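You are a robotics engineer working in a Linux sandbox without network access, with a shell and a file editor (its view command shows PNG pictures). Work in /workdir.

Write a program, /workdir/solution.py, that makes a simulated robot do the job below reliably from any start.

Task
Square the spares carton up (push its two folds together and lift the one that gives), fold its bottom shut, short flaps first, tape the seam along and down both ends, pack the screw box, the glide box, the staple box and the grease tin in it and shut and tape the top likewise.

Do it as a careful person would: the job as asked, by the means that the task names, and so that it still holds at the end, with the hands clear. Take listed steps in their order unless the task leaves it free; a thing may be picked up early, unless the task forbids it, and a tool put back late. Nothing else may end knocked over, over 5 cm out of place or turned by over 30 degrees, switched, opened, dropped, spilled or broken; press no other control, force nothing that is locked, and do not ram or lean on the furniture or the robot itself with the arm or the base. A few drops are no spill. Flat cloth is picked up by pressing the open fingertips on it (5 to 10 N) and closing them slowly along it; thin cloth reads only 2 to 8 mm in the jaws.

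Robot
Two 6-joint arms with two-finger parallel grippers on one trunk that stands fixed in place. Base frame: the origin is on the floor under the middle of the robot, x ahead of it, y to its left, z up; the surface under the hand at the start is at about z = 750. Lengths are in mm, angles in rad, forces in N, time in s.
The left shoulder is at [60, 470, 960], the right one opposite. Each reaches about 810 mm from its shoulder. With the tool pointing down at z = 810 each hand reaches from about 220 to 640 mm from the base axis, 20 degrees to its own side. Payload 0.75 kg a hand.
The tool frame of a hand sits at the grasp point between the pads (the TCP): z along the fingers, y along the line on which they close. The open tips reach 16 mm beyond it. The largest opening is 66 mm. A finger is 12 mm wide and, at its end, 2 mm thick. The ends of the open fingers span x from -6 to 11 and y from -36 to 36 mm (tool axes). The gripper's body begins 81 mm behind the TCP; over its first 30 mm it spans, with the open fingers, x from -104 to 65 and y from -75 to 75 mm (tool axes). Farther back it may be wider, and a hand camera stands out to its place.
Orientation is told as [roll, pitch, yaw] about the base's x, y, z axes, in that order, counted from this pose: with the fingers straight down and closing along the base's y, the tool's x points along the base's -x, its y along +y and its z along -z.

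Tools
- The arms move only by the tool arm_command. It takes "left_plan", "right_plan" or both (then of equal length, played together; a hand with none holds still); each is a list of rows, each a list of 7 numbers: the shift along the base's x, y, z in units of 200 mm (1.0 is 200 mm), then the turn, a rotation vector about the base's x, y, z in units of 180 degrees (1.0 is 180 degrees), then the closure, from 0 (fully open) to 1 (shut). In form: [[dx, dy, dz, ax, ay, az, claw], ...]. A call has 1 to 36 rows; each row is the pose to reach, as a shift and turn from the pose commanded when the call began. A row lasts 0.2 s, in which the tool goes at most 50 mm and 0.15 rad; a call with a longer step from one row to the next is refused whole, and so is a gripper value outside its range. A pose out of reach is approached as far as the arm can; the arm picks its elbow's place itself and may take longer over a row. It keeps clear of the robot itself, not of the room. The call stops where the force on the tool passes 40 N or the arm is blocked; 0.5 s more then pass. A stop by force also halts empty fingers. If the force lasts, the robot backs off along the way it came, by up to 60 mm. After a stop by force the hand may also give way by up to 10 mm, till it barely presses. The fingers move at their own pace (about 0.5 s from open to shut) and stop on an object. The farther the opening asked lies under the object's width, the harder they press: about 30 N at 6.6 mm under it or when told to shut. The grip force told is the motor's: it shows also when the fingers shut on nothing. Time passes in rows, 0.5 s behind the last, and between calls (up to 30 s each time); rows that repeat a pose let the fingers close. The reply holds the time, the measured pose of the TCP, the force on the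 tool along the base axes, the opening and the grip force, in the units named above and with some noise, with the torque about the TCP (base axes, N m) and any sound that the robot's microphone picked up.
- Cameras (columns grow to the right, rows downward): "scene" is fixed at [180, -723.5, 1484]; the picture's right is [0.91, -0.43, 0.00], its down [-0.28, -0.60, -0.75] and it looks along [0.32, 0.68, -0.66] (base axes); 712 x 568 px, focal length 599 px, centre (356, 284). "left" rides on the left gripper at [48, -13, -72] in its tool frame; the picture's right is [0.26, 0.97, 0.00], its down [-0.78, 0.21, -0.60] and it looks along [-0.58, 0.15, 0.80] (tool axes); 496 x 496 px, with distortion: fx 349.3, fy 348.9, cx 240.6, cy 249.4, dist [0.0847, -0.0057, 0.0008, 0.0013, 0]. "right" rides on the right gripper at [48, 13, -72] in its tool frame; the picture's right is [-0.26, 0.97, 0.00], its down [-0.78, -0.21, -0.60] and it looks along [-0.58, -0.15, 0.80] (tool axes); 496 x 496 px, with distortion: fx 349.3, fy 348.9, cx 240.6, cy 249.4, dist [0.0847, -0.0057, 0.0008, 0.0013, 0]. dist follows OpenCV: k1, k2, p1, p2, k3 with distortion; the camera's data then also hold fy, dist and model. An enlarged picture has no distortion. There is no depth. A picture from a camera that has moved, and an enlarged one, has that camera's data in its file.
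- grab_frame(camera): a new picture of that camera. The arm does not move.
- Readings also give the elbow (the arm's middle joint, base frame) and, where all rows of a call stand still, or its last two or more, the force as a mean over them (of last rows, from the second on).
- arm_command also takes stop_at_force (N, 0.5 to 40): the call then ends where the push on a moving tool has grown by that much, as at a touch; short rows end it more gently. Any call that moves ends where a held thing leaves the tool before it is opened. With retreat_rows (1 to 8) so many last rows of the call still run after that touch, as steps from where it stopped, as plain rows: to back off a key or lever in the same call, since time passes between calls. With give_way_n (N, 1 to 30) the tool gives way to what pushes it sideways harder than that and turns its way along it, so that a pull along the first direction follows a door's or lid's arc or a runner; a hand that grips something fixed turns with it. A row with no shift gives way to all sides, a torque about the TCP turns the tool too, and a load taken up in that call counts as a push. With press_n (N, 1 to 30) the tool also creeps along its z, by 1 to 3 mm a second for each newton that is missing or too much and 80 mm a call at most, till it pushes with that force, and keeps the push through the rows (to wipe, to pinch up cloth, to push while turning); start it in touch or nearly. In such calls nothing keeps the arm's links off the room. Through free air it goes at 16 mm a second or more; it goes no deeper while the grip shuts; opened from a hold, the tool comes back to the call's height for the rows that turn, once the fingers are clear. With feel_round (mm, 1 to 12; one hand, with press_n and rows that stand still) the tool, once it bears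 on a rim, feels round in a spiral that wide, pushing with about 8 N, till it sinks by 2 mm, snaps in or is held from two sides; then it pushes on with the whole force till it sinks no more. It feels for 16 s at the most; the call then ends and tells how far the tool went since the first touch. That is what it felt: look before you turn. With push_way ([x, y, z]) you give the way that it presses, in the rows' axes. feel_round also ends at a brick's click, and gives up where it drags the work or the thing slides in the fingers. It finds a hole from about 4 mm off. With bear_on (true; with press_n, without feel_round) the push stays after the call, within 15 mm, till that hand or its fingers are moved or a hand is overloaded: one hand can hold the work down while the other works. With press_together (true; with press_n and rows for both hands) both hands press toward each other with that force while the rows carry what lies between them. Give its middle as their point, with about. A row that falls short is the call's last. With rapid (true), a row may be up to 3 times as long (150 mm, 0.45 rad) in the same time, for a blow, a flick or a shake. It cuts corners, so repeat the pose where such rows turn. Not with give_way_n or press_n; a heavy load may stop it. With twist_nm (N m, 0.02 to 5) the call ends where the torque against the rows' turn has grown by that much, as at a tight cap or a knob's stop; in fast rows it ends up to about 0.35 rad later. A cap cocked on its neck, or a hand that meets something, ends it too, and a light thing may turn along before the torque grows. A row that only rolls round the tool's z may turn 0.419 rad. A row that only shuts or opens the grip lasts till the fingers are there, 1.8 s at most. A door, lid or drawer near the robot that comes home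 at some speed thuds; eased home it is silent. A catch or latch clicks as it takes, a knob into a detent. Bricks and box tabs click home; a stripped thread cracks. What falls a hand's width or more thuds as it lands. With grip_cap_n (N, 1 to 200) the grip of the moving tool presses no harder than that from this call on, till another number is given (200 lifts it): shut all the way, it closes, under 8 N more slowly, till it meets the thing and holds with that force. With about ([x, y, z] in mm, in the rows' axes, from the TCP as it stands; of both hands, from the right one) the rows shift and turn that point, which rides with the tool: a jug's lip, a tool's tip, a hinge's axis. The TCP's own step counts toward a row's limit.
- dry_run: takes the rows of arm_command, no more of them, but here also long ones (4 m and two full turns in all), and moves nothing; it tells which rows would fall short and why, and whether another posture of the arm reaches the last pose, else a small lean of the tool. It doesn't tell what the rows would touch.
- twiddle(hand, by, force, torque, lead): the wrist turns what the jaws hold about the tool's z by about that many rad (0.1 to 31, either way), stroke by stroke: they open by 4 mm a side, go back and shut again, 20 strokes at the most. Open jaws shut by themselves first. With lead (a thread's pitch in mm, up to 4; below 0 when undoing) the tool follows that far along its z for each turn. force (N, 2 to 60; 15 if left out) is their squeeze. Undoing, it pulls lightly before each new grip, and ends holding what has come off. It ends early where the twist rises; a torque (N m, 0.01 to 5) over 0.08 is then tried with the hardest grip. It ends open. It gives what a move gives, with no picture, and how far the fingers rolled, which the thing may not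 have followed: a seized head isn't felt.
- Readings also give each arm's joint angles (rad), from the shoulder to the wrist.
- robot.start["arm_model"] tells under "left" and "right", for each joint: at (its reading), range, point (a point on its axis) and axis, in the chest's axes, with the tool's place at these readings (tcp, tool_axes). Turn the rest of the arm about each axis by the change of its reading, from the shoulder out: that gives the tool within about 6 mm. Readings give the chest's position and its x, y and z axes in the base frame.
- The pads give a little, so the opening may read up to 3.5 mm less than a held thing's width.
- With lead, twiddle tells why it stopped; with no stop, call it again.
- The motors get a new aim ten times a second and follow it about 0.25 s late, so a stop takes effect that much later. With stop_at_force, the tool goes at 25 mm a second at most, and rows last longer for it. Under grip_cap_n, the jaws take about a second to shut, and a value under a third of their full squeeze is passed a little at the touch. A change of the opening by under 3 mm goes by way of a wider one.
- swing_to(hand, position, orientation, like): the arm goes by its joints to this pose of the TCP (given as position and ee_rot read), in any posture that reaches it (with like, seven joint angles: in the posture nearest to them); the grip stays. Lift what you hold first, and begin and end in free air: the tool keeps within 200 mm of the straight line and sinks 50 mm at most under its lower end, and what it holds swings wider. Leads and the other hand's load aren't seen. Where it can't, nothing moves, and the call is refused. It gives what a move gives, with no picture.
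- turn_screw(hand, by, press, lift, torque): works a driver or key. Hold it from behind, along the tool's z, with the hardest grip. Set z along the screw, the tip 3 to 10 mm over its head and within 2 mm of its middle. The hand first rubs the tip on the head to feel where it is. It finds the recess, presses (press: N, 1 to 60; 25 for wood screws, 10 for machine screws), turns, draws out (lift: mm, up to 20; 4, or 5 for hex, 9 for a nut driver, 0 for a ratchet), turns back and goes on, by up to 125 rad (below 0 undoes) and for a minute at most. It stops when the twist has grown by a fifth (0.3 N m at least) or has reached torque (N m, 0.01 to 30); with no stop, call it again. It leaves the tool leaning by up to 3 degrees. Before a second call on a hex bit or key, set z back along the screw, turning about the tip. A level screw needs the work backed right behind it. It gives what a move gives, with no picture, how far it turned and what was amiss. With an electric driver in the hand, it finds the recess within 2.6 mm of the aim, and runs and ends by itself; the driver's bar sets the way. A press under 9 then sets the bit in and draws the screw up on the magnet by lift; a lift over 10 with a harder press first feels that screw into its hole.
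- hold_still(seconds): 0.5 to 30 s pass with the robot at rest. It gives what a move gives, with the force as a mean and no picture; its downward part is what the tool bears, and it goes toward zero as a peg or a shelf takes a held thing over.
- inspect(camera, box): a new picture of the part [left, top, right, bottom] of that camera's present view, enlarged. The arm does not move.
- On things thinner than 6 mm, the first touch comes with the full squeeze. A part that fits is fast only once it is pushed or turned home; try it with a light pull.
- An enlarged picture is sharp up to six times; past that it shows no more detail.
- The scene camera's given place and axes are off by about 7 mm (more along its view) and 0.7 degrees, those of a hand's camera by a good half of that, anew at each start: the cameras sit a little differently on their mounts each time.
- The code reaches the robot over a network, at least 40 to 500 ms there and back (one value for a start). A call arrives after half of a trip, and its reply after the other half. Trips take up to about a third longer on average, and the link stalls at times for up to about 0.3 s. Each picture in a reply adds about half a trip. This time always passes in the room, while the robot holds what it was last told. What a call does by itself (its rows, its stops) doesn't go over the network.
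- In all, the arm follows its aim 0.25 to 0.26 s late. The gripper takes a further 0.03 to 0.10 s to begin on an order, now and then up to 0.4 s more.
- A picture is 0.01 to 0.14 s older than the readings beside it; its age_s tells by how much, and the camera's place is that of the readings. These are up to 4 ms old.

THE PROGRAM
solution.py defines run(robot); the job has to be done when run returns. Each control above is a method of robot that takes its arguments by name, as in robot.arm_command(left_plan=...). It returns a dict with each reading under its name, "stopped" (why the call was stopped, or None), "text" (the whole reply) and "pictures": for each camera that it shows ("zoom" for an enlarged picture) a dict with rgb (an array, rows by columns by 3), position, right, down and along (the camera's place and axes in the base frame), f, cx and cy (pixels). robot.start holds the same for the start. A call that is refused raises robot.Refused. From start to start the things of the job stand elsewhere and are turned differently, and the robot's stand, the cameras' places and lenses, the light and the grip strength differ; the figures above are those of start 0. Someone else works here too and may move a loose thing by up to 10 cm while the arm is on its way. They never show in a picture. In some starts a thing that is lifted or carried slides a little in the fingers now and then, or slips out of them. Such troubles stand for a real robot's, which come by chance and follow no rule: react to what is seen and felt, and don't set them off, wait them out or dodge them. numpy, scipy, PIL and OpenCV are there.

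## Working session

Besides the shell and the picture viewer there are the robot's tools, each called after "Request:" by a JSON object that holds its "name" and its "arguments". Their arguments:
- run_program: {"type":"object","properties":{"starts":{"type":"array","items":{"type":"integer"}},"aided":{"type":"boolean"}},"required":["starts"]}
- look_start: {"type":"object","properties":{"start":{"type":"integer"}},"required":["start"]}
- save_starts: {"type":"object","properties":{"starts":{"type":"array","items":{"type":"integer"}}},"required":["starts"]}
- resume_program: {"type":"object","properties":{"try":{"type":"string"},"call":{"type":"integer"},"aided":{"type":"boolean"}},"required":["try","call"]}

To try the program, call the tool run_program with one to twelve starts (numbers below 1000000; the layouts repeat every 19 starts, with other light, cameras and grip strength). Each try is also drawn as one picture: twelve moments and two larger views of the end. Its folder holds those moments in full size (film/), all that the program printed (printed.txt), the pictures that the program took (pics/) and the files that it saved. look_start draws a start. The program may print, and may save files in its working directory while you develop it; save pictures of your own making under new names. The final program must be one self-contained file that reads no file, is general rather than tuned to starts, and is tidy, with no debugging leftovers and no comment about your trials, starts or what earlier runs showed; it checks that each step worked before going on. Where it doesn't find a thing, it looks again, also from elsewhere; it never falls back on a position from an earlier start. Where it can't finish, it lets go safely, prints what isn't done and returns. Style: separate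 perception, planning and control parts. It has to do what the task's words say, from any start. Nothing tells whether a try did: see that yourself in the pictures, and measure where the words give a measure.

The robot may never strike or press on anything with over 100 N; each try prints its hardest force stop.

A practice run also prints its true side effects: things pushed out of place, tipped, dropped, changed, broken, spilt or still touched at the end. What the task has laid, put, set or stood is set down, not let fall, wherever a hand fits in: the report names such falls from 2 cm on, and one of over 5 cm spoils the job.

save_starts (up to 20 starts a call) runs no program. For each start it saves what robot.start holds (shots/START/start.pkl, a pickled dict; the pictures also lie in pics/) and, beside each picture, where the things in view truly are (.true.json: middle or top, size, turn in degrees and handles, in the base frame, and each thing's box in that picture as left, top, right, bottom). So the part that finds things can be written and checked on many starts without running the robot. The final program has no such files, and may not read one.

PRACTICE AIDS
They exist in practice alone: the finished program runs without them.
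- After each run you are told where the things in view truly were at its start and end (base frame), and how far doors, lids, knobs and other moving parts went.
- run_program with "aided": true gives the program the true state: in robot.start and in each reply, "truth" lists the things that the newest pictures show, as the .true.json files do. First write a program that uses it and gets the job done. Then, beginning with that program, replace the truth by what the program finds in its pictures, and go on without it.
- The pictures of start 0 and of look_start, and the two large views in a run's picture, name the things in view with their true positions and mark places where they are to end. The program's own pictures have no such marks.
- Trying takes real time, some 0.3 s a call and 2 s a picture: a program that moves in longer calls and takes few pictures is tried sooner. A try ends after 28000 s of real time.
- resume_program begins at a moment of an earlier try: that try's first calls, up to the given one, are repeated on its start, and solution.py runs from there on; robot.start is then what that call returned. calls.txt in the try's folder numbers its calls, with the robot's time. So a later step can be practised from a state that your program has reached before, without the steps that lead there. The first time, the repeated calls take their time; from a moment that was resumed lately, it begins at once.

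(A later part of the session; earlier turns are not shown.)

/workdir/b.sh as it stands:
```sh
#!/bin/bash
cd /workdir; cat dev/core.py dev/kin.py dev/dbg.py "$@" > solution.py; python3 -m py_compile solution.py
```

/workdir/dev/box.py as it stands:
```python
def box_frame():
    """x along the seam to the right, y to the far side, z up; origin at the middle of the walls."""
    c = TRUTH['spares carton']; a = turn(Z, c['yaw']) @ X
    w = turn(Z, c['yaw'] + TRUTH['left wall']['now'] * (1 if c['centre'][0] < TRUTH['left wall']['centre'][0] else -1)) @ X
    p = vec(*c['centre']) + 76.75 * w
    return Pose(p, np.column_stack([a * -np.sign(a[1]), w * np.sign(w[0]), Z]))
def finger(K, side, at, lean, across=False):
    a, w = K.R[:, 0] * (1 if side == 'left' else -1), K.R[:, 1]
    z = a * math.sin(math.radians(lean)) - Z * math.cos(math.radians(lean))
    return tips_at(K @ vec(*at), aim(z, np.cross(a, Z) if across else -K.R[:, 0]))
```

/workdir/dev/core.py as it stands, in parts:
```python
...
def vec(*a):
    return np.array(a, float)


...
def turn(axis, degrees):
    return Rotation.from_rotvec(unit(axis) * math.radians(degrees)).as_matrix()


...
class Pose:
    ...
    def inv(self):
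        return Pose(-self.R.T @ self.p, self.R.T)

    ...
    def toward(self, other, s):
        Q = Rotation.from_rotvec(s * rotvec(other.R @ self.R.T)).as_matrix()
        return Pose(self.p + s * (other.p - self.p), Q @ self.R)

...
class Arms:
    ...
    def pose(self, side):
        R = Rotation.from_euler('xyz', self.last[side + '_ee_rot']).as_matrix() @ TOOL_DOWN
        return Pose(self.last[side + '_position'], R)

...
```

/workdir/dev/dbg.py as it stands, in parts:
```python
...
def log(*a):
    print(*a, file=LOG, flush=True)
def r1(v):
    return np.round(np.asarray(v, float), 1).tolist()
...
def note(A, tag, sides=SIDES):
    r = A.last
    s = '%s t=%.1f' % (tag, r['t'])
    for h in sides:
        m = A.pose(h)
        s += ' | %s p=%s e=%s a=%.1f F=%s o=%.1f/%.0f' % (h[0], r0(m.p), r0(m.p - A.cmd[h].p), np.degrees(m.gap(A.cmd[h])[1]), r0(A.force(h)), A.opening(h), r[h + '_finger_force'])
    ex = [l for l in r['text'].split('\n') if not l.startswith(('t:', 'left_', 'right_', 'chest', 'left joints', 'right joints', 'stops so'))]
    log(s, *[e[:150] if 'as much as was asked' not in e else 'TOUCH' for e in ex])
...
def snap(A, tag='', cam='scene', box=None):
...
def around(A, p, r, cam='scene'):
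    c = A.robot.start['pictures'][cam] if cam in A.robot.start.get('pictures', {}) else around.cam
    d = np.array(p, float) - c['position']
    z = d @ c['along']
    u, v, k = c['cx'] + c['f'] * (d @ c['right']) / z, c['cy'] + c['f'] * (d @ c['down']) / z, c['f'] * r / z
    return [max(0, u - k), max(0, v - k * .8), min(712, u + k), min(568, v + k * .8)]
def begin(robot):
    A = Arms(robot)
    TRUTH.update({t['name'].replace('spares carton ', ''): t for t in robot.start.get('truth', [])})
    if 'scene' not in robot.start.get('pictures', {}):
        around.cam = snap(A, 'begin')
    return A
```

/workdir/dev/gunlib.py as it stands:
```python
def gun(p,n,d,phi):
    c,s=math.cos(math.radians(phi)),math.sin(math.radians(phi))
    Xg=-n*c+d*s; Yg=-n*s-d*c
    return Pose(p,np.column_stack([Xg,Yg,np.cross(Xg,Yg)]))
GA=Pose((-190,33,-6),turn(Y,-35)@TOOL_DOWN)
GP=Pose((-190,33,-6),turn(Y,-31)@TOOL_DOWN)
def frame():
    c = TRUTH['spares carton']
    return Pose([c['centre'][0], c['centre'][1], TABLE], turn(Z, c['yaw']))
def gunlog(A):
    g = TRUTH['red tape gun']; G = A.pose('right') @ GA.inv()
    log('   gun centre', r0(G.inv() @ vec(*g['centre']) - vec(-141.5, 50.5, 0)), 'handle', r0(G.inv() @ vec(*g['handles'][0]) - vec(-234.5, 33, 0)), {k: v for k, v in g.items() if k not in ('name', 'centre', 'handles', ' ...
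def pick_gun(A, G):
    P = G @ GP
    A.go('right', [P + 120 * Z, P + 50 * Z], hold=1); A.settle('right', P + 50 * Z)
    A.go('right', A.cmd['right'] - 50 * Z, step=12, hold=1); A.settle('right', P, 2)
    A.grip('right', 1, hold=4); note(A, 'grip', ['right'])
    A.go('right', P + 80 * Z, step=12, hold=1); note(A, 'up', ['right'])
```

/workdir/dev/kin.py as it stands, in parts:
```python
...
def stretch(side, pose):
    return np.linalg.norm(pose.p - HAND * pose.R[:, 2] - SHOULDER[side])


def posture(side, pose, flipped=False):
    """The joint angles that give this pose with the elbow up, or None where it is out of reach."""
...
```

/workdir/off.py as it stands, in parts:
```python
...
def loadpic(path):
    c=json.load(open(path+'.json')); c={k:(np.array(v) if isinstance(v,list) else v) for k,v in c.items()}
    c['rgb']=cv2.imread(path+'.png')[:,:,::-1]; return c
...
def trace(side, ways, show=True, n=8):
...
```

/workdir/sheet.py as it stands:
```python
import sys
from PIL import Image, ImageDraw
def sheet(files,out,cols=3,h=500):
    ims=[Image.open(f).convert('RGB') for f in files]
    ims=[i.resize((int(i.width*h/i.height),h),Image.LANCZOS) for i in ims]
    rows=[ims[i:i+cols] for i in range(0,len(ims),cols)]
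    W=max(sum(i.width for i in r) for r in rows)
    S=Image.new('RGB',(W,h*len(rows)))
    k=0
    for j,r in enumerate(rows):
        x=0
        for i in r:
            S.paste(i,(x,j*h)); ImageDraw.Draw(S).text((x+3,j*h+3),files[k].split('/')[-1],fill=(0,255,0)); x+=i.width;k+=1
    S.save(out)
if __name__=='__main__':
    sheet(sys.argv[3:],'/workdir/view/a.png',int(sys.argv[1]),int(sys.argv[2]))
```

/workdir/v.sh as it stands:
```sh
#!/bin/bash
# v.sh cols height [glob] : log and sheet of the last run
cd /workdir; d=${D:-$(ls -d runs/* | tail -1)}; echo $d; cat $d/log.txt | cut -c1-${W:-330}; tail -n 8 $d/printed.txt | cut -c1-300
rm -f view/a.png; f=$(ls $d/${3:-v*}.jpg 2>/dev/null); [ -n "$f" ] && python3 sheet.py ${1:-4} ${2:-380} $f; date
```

```bash
cd /workdir && W=200 ./v.sh 4 380
```

```text
runs/038_start16
go t=273.4 | r p=351,-382,1029 e=7,-5,10 a=3.4 F=0,-1,2 o=21.8/34
[155.7, -6.0, 4.3]
go t=275.9 | r p=357,-354,1022 e=5,-6,3 a=3.8 F=-5,-5,-8 o=21.8/33
[127.3, -4.1, -3.1]
go t=277.5 | r p=358,-346,1022 e=6,-6,3 a=3.8 F=-5,-6,-7 o=21.8/33
[119.8, -3.6, -2.7]
go t=279.0 | r p=359,-341,1022 e=7,-9,3 a=4.1 F=-4,-8,-7 o=21.8/34
[117.9, -2.3, -5.8]
go t=281.4 | r p=361,-340,1051 e=8,-8,-3 a=5.0 F=3,0,-12 o=21.8/33
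[118.5, -3.1, 22.7]
  snap 1 go bbf=88.2 bw=90.9 fbf=90.5 ftf=0.7 lbf=92.9 ltf=-0 lw=89.1 rbf=92.1 rw=89.1 | ton 290,-112,874 y-94 t90 | gun 357,-345,1006 y99 t85
   gun centre -9,5,-5 handle -9,5,-7 {'yaw': 99.0, 'tilt': 85} M [-0.2, -0.2, 0.2]
go t=284.8 | r p=356,-340,1093 e=8,-4,-3 a=4.6 F=3,-1,-10 o=21.8/33
[115.2, -8.5, 67.4]
  snap 2 go bbf=88.2 bw=90.9 fbf=90.5 ftf=0.7 lbf=92.9 ltf=-0 lw=89.1 rbf=92.1 rw=89.1 | ton 290,-112,874 y-94 t90 | gun 351,-344,1048 y99 t85
   gun centre -9,5,-5 handle -9,5,-6 {'yaw': 99.0, 'tilt': 85} M [0.2, -0.2, 0.2]
go t=288.5 | r p=360,-267,1096 e=7,-6,6 a=3.3 F=-3,-6,-6 o=21.8/33
[54.3, -6.9, 61.9]
  snap 3 go bbf=90 bw=90.9 fbf=90.5 ftf=0.7 lbf=92.9 ltf=-0 lw=89.1 rbf=92.1 rw=89.1 | ton 290,-112,874 y-94 t90 | gun 358,-276,1053 y95 t87
   gun centre -12,6,-7 handle -12,4,-7 {'yaw': 95.0, 'tilt': 87} M [0.3, -0.2, 0.2]
go t=294.7 | r p=364,-218,1097 e=8,-6,7 a=3.4 F=-3,-7,-5 o=21.8/33
[4.5, -6.9, 62.8]
  snap 4 go bbf=88.9 bw=90.9 fbf=88.3 lbf=92.9 lw=89.1 rbf=92.1 rtf=-0 rw=89.1 | ton 290,-112,874 y-94 t90 | gun 363,-226,1054 y95 t87
   gun centre -12,5,-8 handle -12,5,-7 {'yaw': 95.0, 'tilt': 87} M [0.5, 0.1, 0.2]
go t=298.6 | r p=371,-124,1096 e=8,-7,6 a=3.4 F=-3,-10,-4 o=21.8/33 heard: snap, rip
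[-89.8, -8.3, 62.3]
  snap 5 go bbf=88.8 bw=90.9 fbf=88.3 ftf=0.8 lbf=92.9 lw=89.1 rbf=92.1 rw=89.1 | ton 290,-112,874 y-94 t90 | gun 370,-132,1054 y94 t87
   gun centre -12,5,-8 handle -13,5,-8 {'yaw': 94.0, 'tilt': 87} M [0.5, 0.1, 0.2]
go t=302.0 | r p=376,-54,1094 e=9,-7,0 a=3.7 F=-4,-12,-9 o=21.8/33
[-155.4, -9.7, 57.9]
  snap 6 go bbf=88.8 bw=90.9 fbf=88.3 lbf=92.9 ltf=-0 lw=89.1 rbf=92.1 rw=89.1 | ton 290,-112,874 y-94 t90 | gun 375,-63,1052 y96 t87
   gun centre -12,5,-8 handle -12,4,-7 {'yaw': 96.0, 'tilt': 87} M [0.2, -0.2, 0.2]
go t=304.3 | r p=376,-52,1080 e=9,-5,5 a=3.6 F=1,1,0 o=21.8/33
[-158.2, -9.5, 44.5]
  snap 7 go bbf=88.8 bw=90.9 fbf=88.3 lbf=92.9 ltf=-0 lw=89.1 rbf=92.1 rw=89.1 | ton 290,-112,874 y-94 t90 | gun 375,-62,1038 y95 t87
   gun centre -12,6,-8 handle -13,5,-7 {'yaw': 95.0, 'tilt': 87} M [-0.2, 0.2, -0.2]
go t=306.7 | r p=377,-53,1064 e=10,-1,15 a=2.9 F=3,8,7 o=21.8/33
[-164.4, -5.5, 32.4]
  snap 8 go bbf=88.8 bw=90.9 fbf=88.3 ftf=0.7 lbf=92.9 ltf=-0 lw=89.1 rbf=92.1 rw=89.1 | ton 290,-112,874 y-94 t90 | gun 377,-60,1023 y92 t88
   gun centre -13,4,-8 handle -13,5,-7 {'yaw': 92.0, 'tilt': 88} M [0.3, 0.0, -0.2]
go t=309.1 | r p=377,-58,1058 e=10,0,32 a=3.9 F=1,6,16 o=21.9/33
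[-170.0, -2.8, 33.2]
  snap 9 go bbf=90.4 bw=90.9 fbf=89.6 ftf=0.7 lbf=92.9 ltf=-0 lw=89.1 rbf=92.1 rw=89.1 | ton 290,-111,875 y-94 t90 | gun 377,-62,1017 y89 t88
   gun centre -13,4,-8 handle -14,5,-9 {'yaw': 89.0, 'tilt': 88} M [0.6, -0.0, -0.2]
go t=314.8 | r p=382,-59,1160 e=11,4,-14 a=5.1 F=1,3,-10 o=21.9/33
[-145.8, -5.4, 121.7]
  snap 10 go bbf=90.4 bw=90.9 fbf=89.6 lbf=92.9 ltf=-0 lw=89.1 rbf=92.1 rw=89.1 | ton 289,-113,874 y-94 t90 | gun 378,-69,1118 y102 t85
   gun centre -11,5,-5 handle -11,6,-7 {'yaw': 102.0, 'tilt': 85} M [0.1, -0.3, 0.2]
['back bottom flap', 'red tape gun', 'left wall', 'back wall', 'right bottom flap', 'left top flap', 'front top flap', 'right top flap', 'right wall', 'picking tray']
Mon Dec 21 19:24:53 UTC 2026
```

View /workdir/view/a.png

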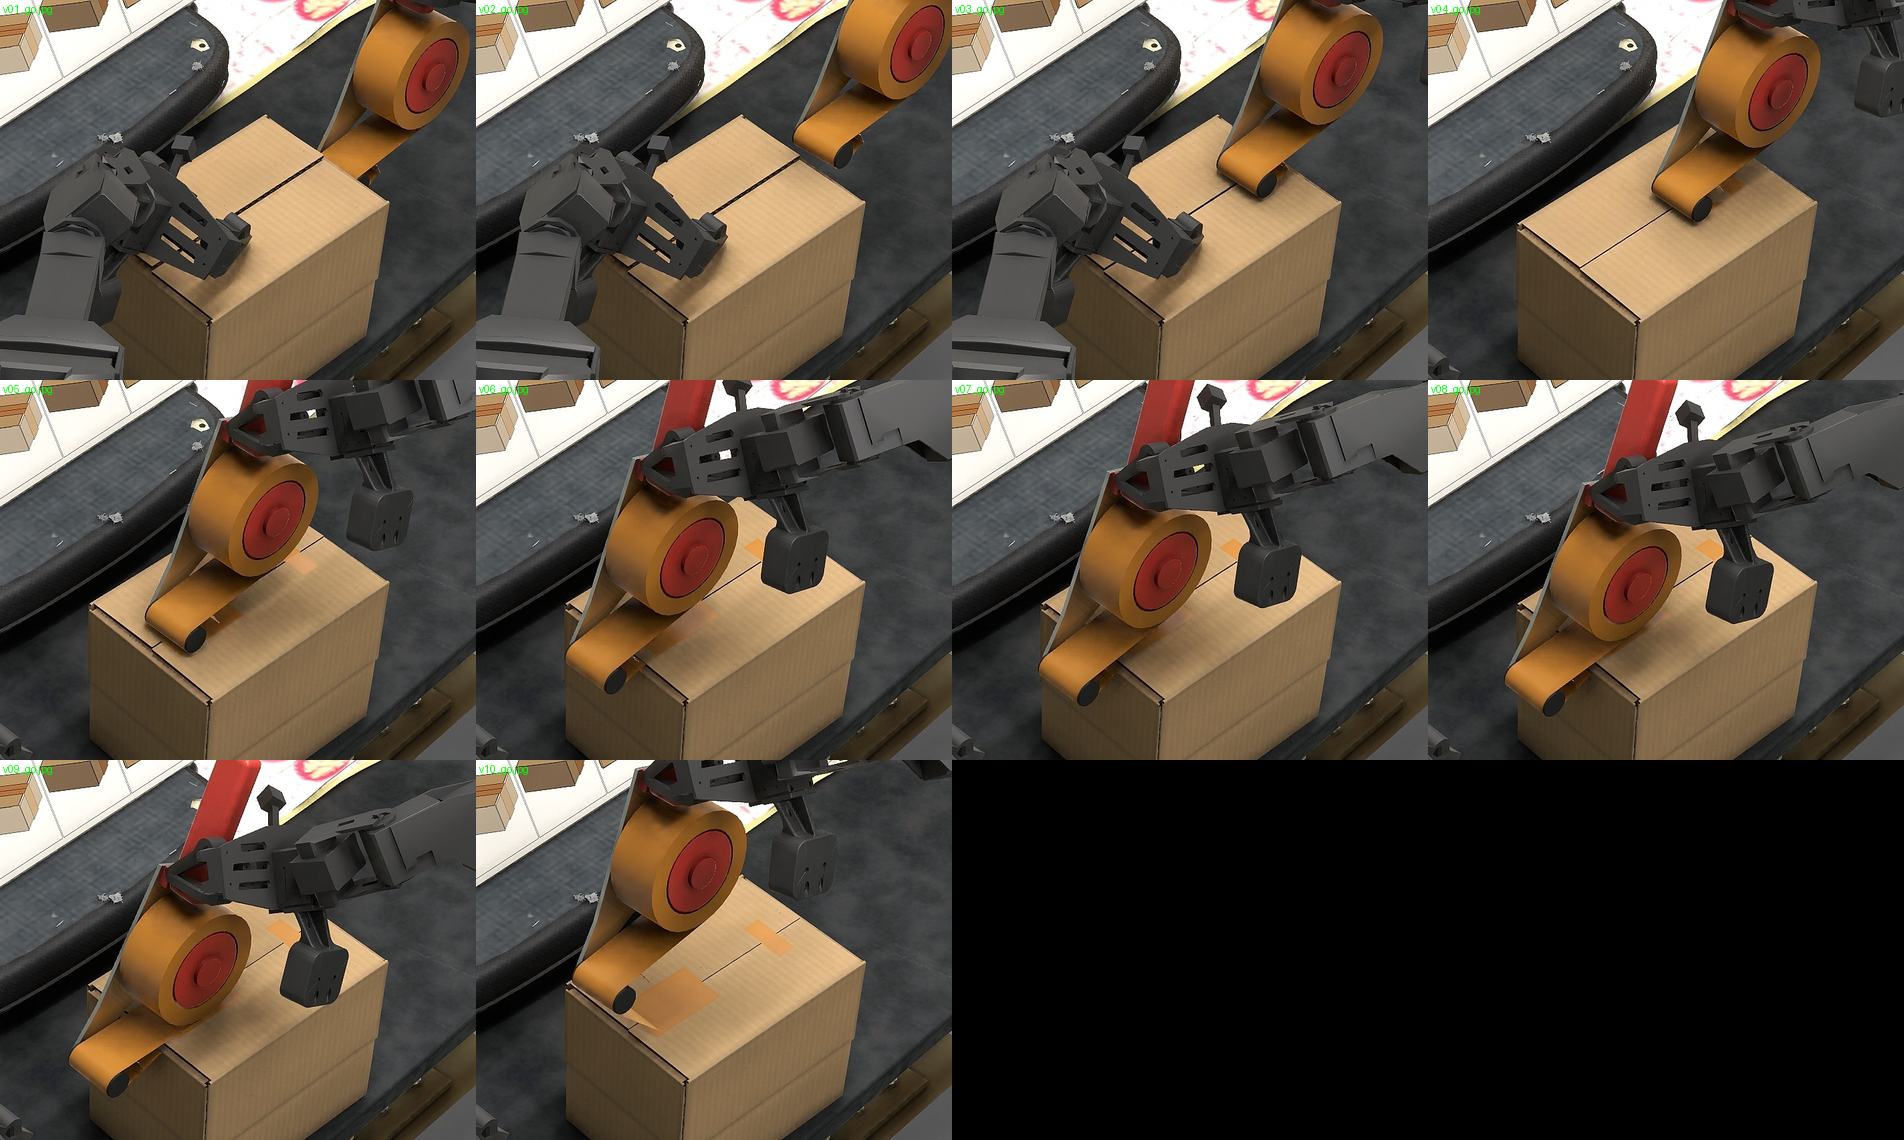

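```bash
cd /workdir && python3 -c "
import cv2,numpy as np
d='runs/038_start16/'
ims=[cv2.imread(d+'v%02d_go.jpg'%k) for k in (3,4,5,6,9,10)]
print(ims[0].shape)
o=[]
for im in ims:
    h,w=im.shape[:2]; c=im[int(.25*h):int(.95*h),int(.1*w):int(.85*w)]; o.append(cv2.resize(c,(660,int(660*c.shape[0]/c.shape[1])),interpolation=2))
cv2.imwrite('view/a.png',np.vstack([np.hstack(o[:3]),np.hstack(o[3:])]))"
```

```text
(568, 712, 3)
```

View /workdir/view/a.png

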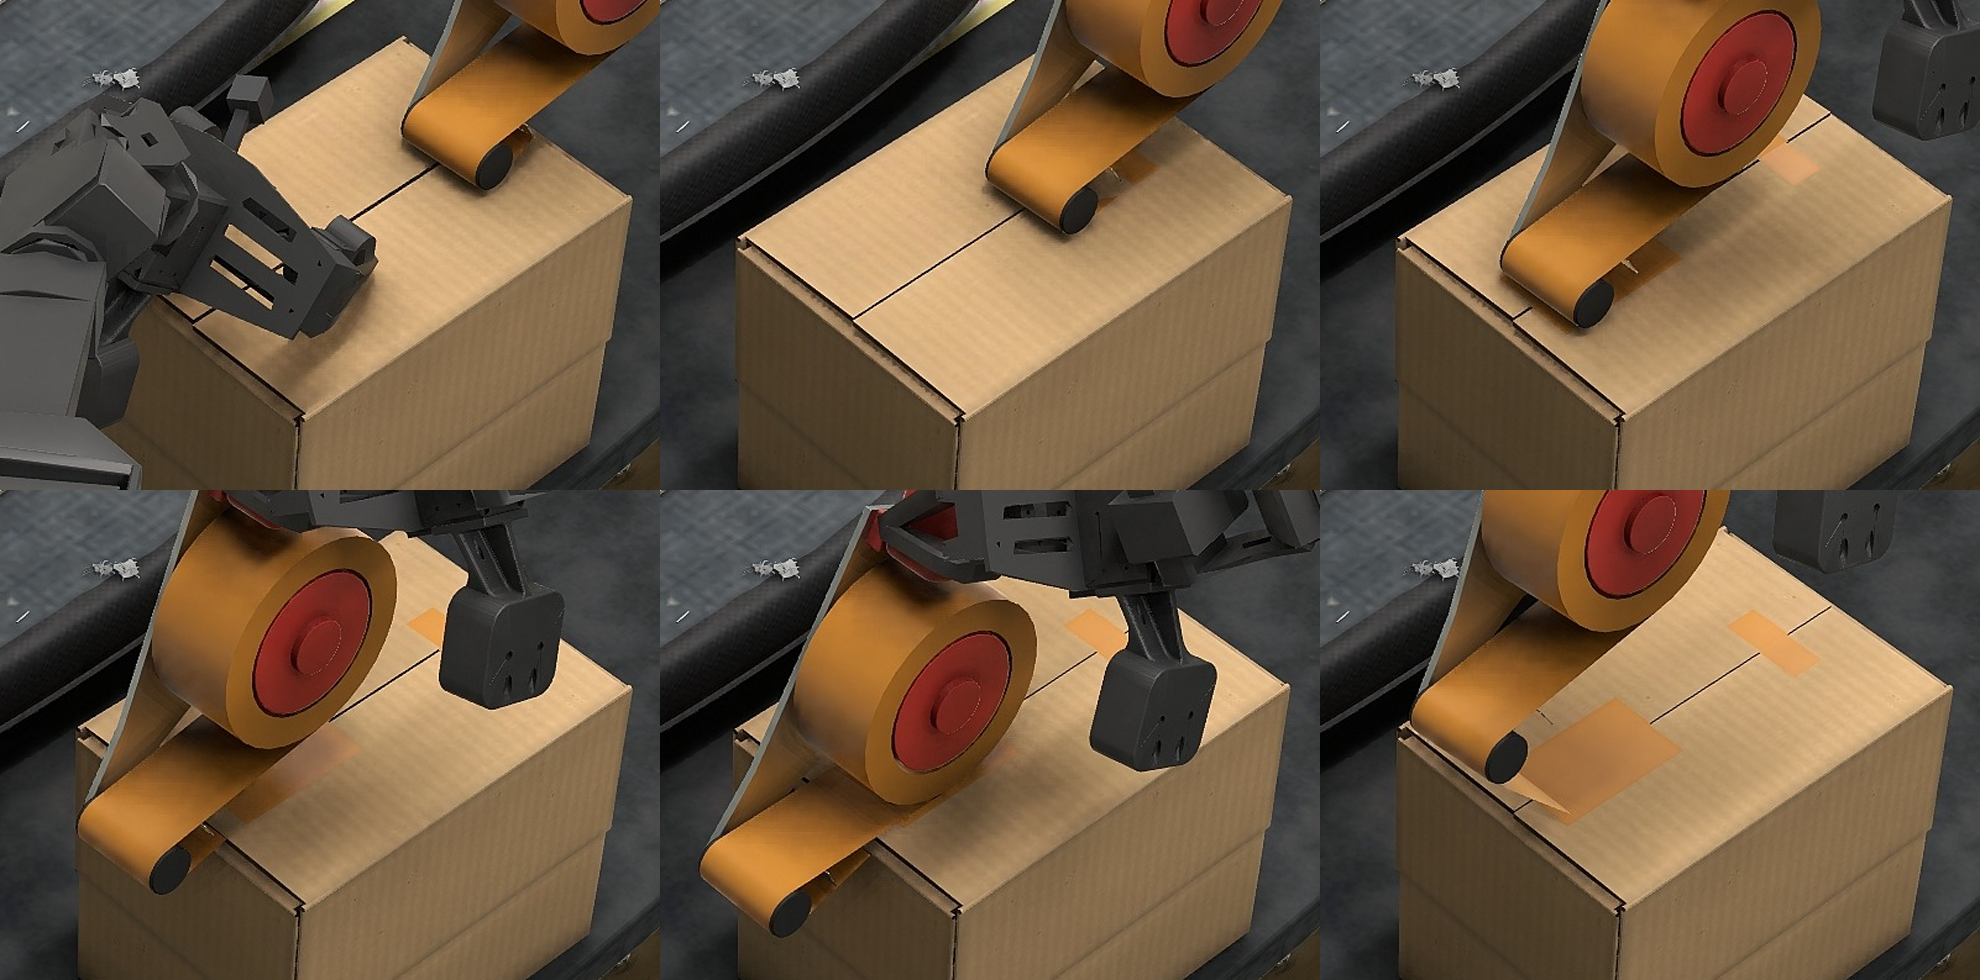

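```bash
cd /workdir && grep -n "heard" runs/03[4-8]_start16/log.txt | sed 's/|.*heard/ heard/' ; grep -n "^go" runs/037_start16/log.txt | head -1; cat runs/038_start16/printed.txt | head; ls runs/038_start16/pics | head -30
```

```text
runs/034_start16/log.txt:10:go t=286.7  heard: rip
runs/037_start16/log.txt:2:go t=304.2  heard: snap
runs/038_start16/log.txt:25:go t=298.6  heard: snap, rip
2:go t=304.2 | r p=341,-428,1085 e=0,0,0 a=0.0 F=1,-1,-9 o=21.9/33 right hand out of reach, approached as far as the arm can: row 9 (row 9: joint 6 at its end (1 is at the shoulder); short by 7.0 mm and 0.017 rad) heard: snap
125_scene.json
125_scene.png
134_zoom.json
134_zoom.png
136_zoom.json
136_zoom.png
138_zoom.json
138_zoom.png
142_zoom.json
142_zoom.png
144_zoom.json
144_zoom.png
146_zoom.json
146_zoom.png
148_zoom.json
148_zoom.png
150_zoom.json
150_zoom.png
153_zoom.json
153_zoom.png
155_zoom.json
155_zoom.png
```

```bash
cd /workdir
sed -n 108,126p runs/038_start16/calls.txt; cat > dev/e15.py <<'E'
def run(robot):
    A = begin(robot); A.claw = {'left': 0, 'right': 1}
    K = box_frame(); u = K.R[:, 0]
    box = around(A, K.p + vec(0, 90, 40), 130)
    H = Pose((11, -4, 7)) @ GA
    def W(a, z, lean, w=0):
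        return gun(K @ vec(a, w, z), Z, -u, lean) @ H
    def rol(): return r1(K.inv() @ (A.pose('right') @ H.inv()).p)
    def go(*ws, step=10, pic=True):
        ok = A.go('right', [W(*w) for w in ws], step=step, hold=1); note(A, 'go', ['right']); log(rol())
        if pic: snap(A, 'go', box=box); gunlog(A)
        assert ok
    go((-100, 45, 15, -5), (-108, 45, 10, -5))
    go((-130, 58, 5, -5), (-165, 55, 0, -5))
    go((-160, 25, 0, -5))
    go((-150, 5, 0, -5))
    go((-135, 0, 0, -5))
    go((-125, 0, 0, -5))
    go((-160, 20, 0, -5))
    go((-160, 100, 10), (-50, 140, 20))
E
./b.sh dev/gunlib.py dev/box.py dev/e15.py; cat > /tmp/k.py <<'E'
import sys; sys.path.insert(0,'/workdir')
from off import *
K=Pose((365.5,-119.7,874),turn(Z,-94)); u=K.R[:,0]
H = Pose((11, -4, 7)) @ GA
W=lambda a,z,l: gun(K@vec(a,-5,z),Z,-u,l)@H
print(trace('right',[W(*w) for w in ((-100,45,15),(-165,55,0),(-150,5,0),(-160,100,10))]))
E
python3 /tmp/k.py
```

```text
108 288.9 s inspect
109 292.5 s arm_command
110 294.7 s arm_command
111 295.1 s inspect
112 298.6 s arm_command
113 299.0 s inspect
114 302.0 s arm_command
115 302.5 s inspect
116 304.3 s arm_command
117 304.7 s inspect
118 306.7 s arm_command
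119 307.1 s inspect
120 309.1 s arm_command
121 309.6 s inspect
122 314.8 s arm_command
123 315.2 s inspect
0 [ 361.  -94. 1084.] 449 [ 1.21  0.1   0.    1.67 -1.    1.07 -1.35]
1 [ 369.   16. 1108.] 581 [ 1.29  0.62  0.    0.77 -0.93  1.5  -1.84]
2 [ 368.    1. 1058.] 547 [ 1.28  0.54  0.    1.08 -0.96  1.36 -1.66]
3 [ 367.  -19. 1145.] 552 [ 1.26  0.38  0.    1.05 -0.91  1.36 -1.69]
(0.595918797848873, np.float64(0.17041759923355004))
```

Request:
{"name": "resume_program", "arguments": {"try": "038_start16", "call": 113, "aided": true}}

```text
start 16: the program ran to its end; ended at 326 s after 17 calls; force stops 0; side effects: tape gun is still touched; picture: runs/039_start16/film.png
truly, at the start (base frame, mm): spares carton middle [421.0, -57.0, 752.0], turned -90.0 degrees; screw box middle [372.0, 225.0, 771.0], turned 2.0 degrees; spares carton inside top [379.0, -57.0, 828.0], turned -90.0 degrees; glide box middle [460.0, 333.0, 781.0], turned 2.0 degrees; staple box middle [464.0, 231.0, 768.0], turned 2.0 degrees; grease tin middle [368.0, 329.0, 774.0], turned 2.0 degrees; spares carton front bottom flap middle [335.0, -57.0, 752.0], turned to 0.0 degrees (shut 90.0, open 0.0); spares carton left bottom flap middle [338.0, -22.0, 758.0], turned to 0.0 degrees (shut 90.0, open 0.0); spares carton back bottom flap middle [335.0, -207.0, 761.0], turned to 0.0 degrees (shut 90.0, open 0.0); spares carton left wall middle [421.0, -22.0, 758.0], turned to 2.0 degrees (shut 90.0, open 0.0); spares carton back wall middle [421.0, -207.0, 761.0], turned to 178.0 degrees (shut 90.0, open 0.0); spares carton front top flap middle [507.0, -57.0, 752.0], turned to 0.0 degrees (shut 90.0, open 0.0); spares carton left top flap middle [503.0, -22.0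, 758.0], turned to 0.0 degrees (shut 90.0, open 0.0); spares carton back top flap middle [508.0, -207.0, 761.0], turned to 0.0 degrees (shut 90.0, open 0.0); picking tray middle [416.0, 279.0, 757.0], turned 2.0 degrees; screw middle [636.0, 24.0, 821.0], turned -90.0 degrees
truly, at the end (base frame, mm): spares carton middle [289.0, -112.0, 874.0], turned -94.0 degrees; spares carton inside top [365.0, -117.0, 916.0], turned -94.0 degrees; glide box middle [460.0, 333.0, 781.0], turned 2.0 degrees; staple box middle [464.0, 231.0, 768.0], turned 2.0 degrees; grease tin middle [368.0, 329.0, 774.0], turned 2.0 degrees; red tape gun middle [365.0, -158.0, 1121.0], turned 84.0 degrees; spares carton back bottom flap middle [404.0, -121.0, 923.0], turned to 89.4 degrees (shut 90.0, open 0.0); spares carton front bottom flap middle [327.0, -114.0, 922.0], turned to 89.9 degrees (shut 90.0, open 0.0); spares carton right bottom flap middle [361.0, -191.0, 917.0], turned to 91.7 degrees (shut 90.0, open 0.0); spares carton left bottom flap middle [370.0, -44.0, 916.0], turned to 92.7 degrees (shut 90.0, open 0.0); spares carton left wall middle [373.0, -6.0, 874.0], turned to 89.2 degrees (shut 90.0, open 0.0); spares carton right wall middle [358.0, -229.0, 874.0], turned to 89.2 degrees (shut 90.0, open 0.0); spares carton back wall middle [442.0, -124.0, 874.0], turned to 90.8 degrees (shut 90.0, open 0.0); picking tray middle [416.0, 279.0, 757.0], turned 2.0 degrees; spares carton left top flap middle [373.0, -6.0, 792.0], turned to -0.0 degrees (shut 90.0, open 0.0); spares carton right top flap middle [357.0, -229.0, 792.0], turned to -0.0 degrees (shut 90.0, open 0.0)
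truly, parts that move: spares carton front bottom flap turns from 90 (shut) to 0 (open) degrees: 0 at the start, 0 to 90.5 on the way, 89.9 at the end; spares carton left bottom flap turns from 90 (shut) to 0 (open) degrees: 0 at the start, 0 to 92.9 on the way, 92.7 at the end; spares carton back bottom flap turns from 90 (shut) to 0 (open) degrees: 0 at the start, 0 to 90.4 on the way, 89.4 at the end; spares carton left wall turns from 90 (shut) to 0 (open) degrees: 2 at the start, 2 to 89.3 on the way, 89.2 at the end; spares carton back wall turns from 90 (shut) to 0 (open) degrees: 178 at the start, 90.7 to 178 on the way, 90.8 at the end; spares carton front top flap turns from 90 (shut) to 0 (open) degrees: 0 at the start, 0 to 1.2 on the way, 1.2 at the end; spares carton left top flap turns from 90 (shut) to 0 (open) degrees: 0 at the start, 0 to 0 on the way, -0 at the end; spares carton back top flap turns from 90 (shut) to 0 (open) degrees: 0 at the start, 0 to 0 on the way, 0 at the end
```

```bash
cd /workdir && ./v.sh 4 380 | grep -v "snap [0-9]"
```

```text
runs/039_start16
go t=302.1 | r p=367,-70,1101 e=5,0,10 a=4.2 F=-1,-8,2 o=22.0/33 heard: rip
[-119.4, 2.0, 59.7]
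   gun centre -12,4,-7 handle -13,7,-8 {'yaw': 84.0, 'tilt': 90} M [1.0, -0.2, 0.1]
go t=306.1 | r p=370,22,1101 e=1,5,-7 a=1.6 F=-5,-20,-11 o=22.0/33
[-165.7, -8.4, 47.0]
   gun centre -9,5,-5 handle -10,6,-7 {'yaw': -164.0, 'tilt': 89} M [0.3, -0.1, 0.2]
go t=308.8 | r p=370,22,1063 e=1,9,-15 a=2.0 F=7,24,2 o=22.0/33
[-163.4, -9.1, 9.1]
   gun centre -10,5,-5 handle -10,7,-6 {'yaw': -139.0, 'tilt': 89} M [0.1, 0.2, -0.2]
go t=311.2 | r p=365,13,1063 e=-3,11,5 a=2.0 F=4,19,8 o=22.0/33
[-165.4, -8.2, 10.6]
   gun centre -10,5,-5 handle -11,7,-7 {'yaw': 72.0, 'tilt': 91} M [0.4, 0.1, -0.2]
go t=313.4 | r p=362,1,1065 e=-5,14,12 a=3.8 F=3,18,11 o=22.1/33
[-159.2, -9.8, 14.2]
   gun centre -11,4,-6 handle -12,7,-7 {'yaw': 78.0, 'tilt': 91} M [0.7, -0.0, -0.2]
go t=315.7 | r p=359,-7,1066 e=-8,15,13 a=4.2 F=3,17,11 o=22.7/34 heard: snap
[-151.2, -11.7, 15.7]
   gun centre -11,4,-6 handle -13,9,-8 {'yaw': 80.0, 'tilt': 91} M [0.8, -0.0, -0.2]
go t=318.6 | r p=368,16,1066 e=0,3,-6 a=1.6 F=-6,-19,-9 o=22.2/33
[-159.3, -8.8, 12.9]
   gun centre -9,5,-7 handle -11,7,-5 {'yaw': 12.0, 'tilt': 91} M [0.2, -0.3, 0.2]
go t=325.0 | r p=364,-147,1164 e=2,10,-8 a=2.4 F=4,11,0 o=21.9/33
[-53.4, -1.8, 128.7]
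   gun centre -10,6,-8 handle -11,7,-6 {'yaw': 84.0, 'tilt': 91} M [-0.2, -0.0, -0.2]
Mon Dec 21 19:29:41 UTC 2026
```

View /workdir/view/a.png

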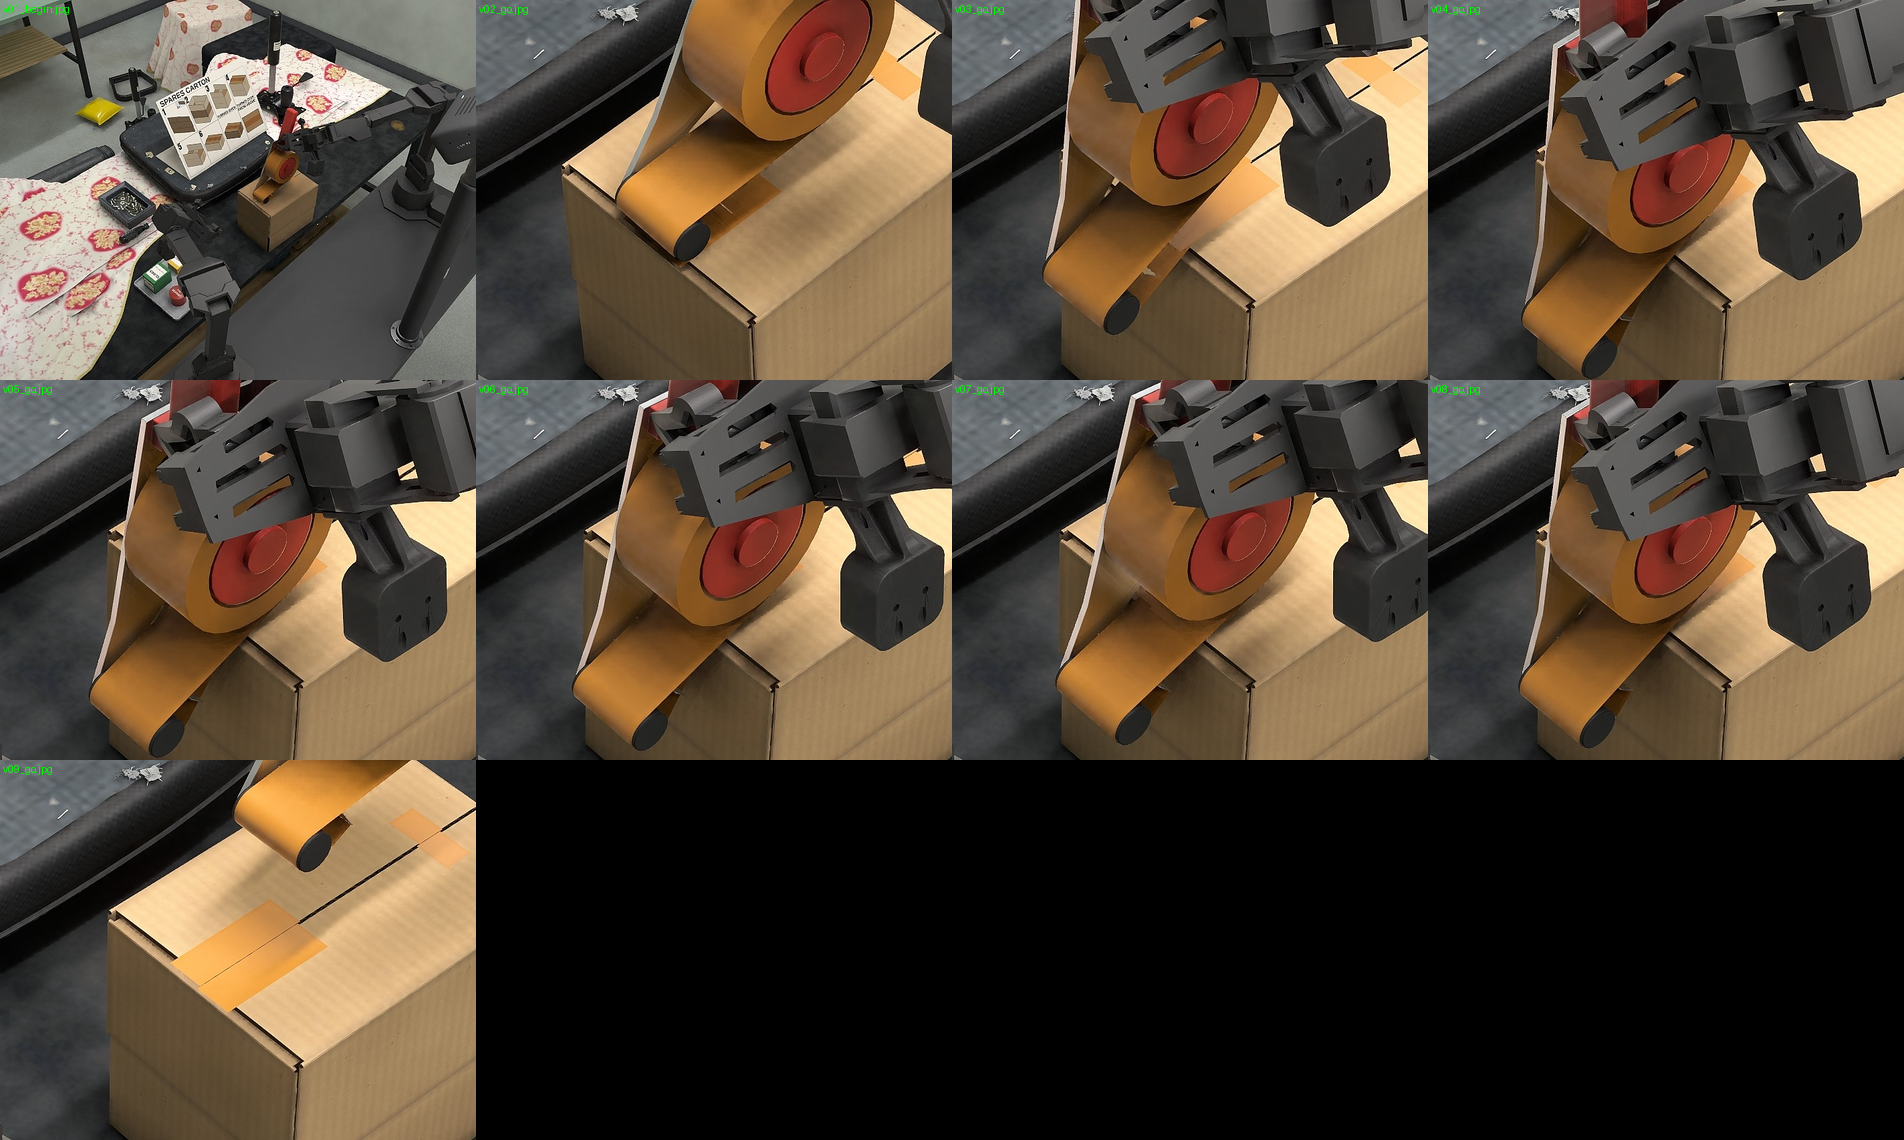

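```bash
cd /workdir
cat > /tmp/k.py <<'E'
import sys; sys.path.insert(0,'/workdir')
from off import *
H = Pose((9, -4, 5)) @ GA
def path(th,xc,yc,top,l0=20):
    K=Pose((xc,yc,top),turn(Z,th-180)); u=K.R[:,0]
    W=lambda a,z,l: gun(K@vec(a,0,z),Z,-u,l)@H
    return [W(*w) for w in ((160,40,l0),(150,-45,l0),(110,-45,l0),(110,0,l0),(90,5,l0),(0,5,0),(-100,5,-35),(-115,0,-45),(-115,-48,-45),(-135,-45,-20),(-150,40,-10))]
for th in (120,135,150,165,180):
  for yc in (-40,-120,-200):
    s=''
    for xc in (350,400,450):
      for top in (924,848):
        w=path(th,xc,yc,top); a,b=trace('right',w,False); 
        pm=min((posture('right',p.toward(q,t)) if posture('right',p.toward(q,t)) is not None else np.zeros(7))[5] for p,q in zip(w,w[1:]) for t in np.linspace(0,1,5))
        s+='  %5.2f/%.2f/%d'%(a,pm,max(stretch('right',p) for p in w))
    print(th,yc,s)
c=loadpic('shots/16/pics/000_scene')
def hit(u,v,z):
    d=c['along']+c['right']*(u-c['cx'])/c['f']+c['down']*(v-c['cy'])/c['f']; return c['position']+d*(z-c['position'][2])/d[2]
print(hit(608,498,831))
E
python3 /tmp/k.py; python3 -c "
import cv2,numpy as np
ims=[cv2.imread('/workdir/shots/%d/pics/000_scene.png'%k) for k in (16,4,7,12,2,9)]
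cv2.imwrite('/workdir/view/a.png',np.vstack([np.hstack(ims[:3]),np.hstack(ims[3:])]))"
```

```text
120 -40   -9.00/0.00/641  -9.00/0.00/622  -9.00/0.00/643  -9.00/0.00/624  -9.00/0.00/648  -9.00/0.00/630
120 -120   -1.20/0.43/565  -1.42/0.15/544  -1.12/0.43/567  -1.35/0.18/546  -1.03/0.46/573  -1.27/0.22/553
120 -200   -1.29/0.48/491  -1.55/0.20/466  -1.21/0.47/493  -1.48/0.21/468  -1.12/0.47/500  -1.41/0.22/476
135 -40   -1.04/0.47/565  -1.28/0.22/543  -0.96/0.50/563  -1.21/0.26/542  -0.85/0.55/567  -1.12/0.31/545
135 -120   -1.16/0.47/491  -1.45/0.21/466  -1.07/0.48/508  -1.39/0.23/472  -0.99/0.49/551  -1.31/0.25/518
135 -200   -1.22/0.51/468  -1.55/0.27/429  -1.15/0.46/510  -1.50/0.19/474  -1.10/0.45/552  -1.45/0.19/519
150 -40   -1.01/0.48/552  -1.32/0.24/519  -0.96/0.49/594  -1.27/0.24/563  -9.00/0.00/637  -9.00/0.00/609
150 -120   -1.13/0.45/536  -1.48/0.18/502  -1.10/0.43/580  -1.46/0.21/548  -9.00/0.00/624  -1.45/0.16/595
150 -200   -1.20/0.46/533  -1.56/0.21/498  -1.17/0.41/576  -1.57/0.13/545  -9.00/0.00/621  -1.61/0.17/591
165 -40   -9.00/0.00/624  -1.47/0.15/595  -9.00/0.00/667  -9.00/0.00/640  -9.00/0.00/711  -9.00/0.00/685
165 -120   -1.17/0.37/604  -1.60/0.16/573  -9.00/0.00/648  -9.00/0.00/620  -9.00/0.00/693  -9.00/0.00/666
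165 -200   -1.14/0.38/593  -1.63/0.15/562  -9.00/0.00/638  -9.00/0.00/609  -9.00/0.00/683  -9.00/0.00/657
180 -40   -9.00/0.00/692  -9.00/0.00/666  -9.00/0.00/734  -9.00/0.00/710  -9.00/0.00/778  -9.00/0.00/754
180 -120   -9.00/0.00/665  -9.00/0.00/638  -9.00/0.00/709  -9.00/0.00/684  -9.00/0.00/754  -9.00/0.00/730
180 -200   -9.00/0.00/647  -9.00/0.00/619  -9.00/0.00/692  -9.00/0.00/666  -9.00/0.00/738  -9.00/0.00/714
[-216.69   15.    831.  ]
```

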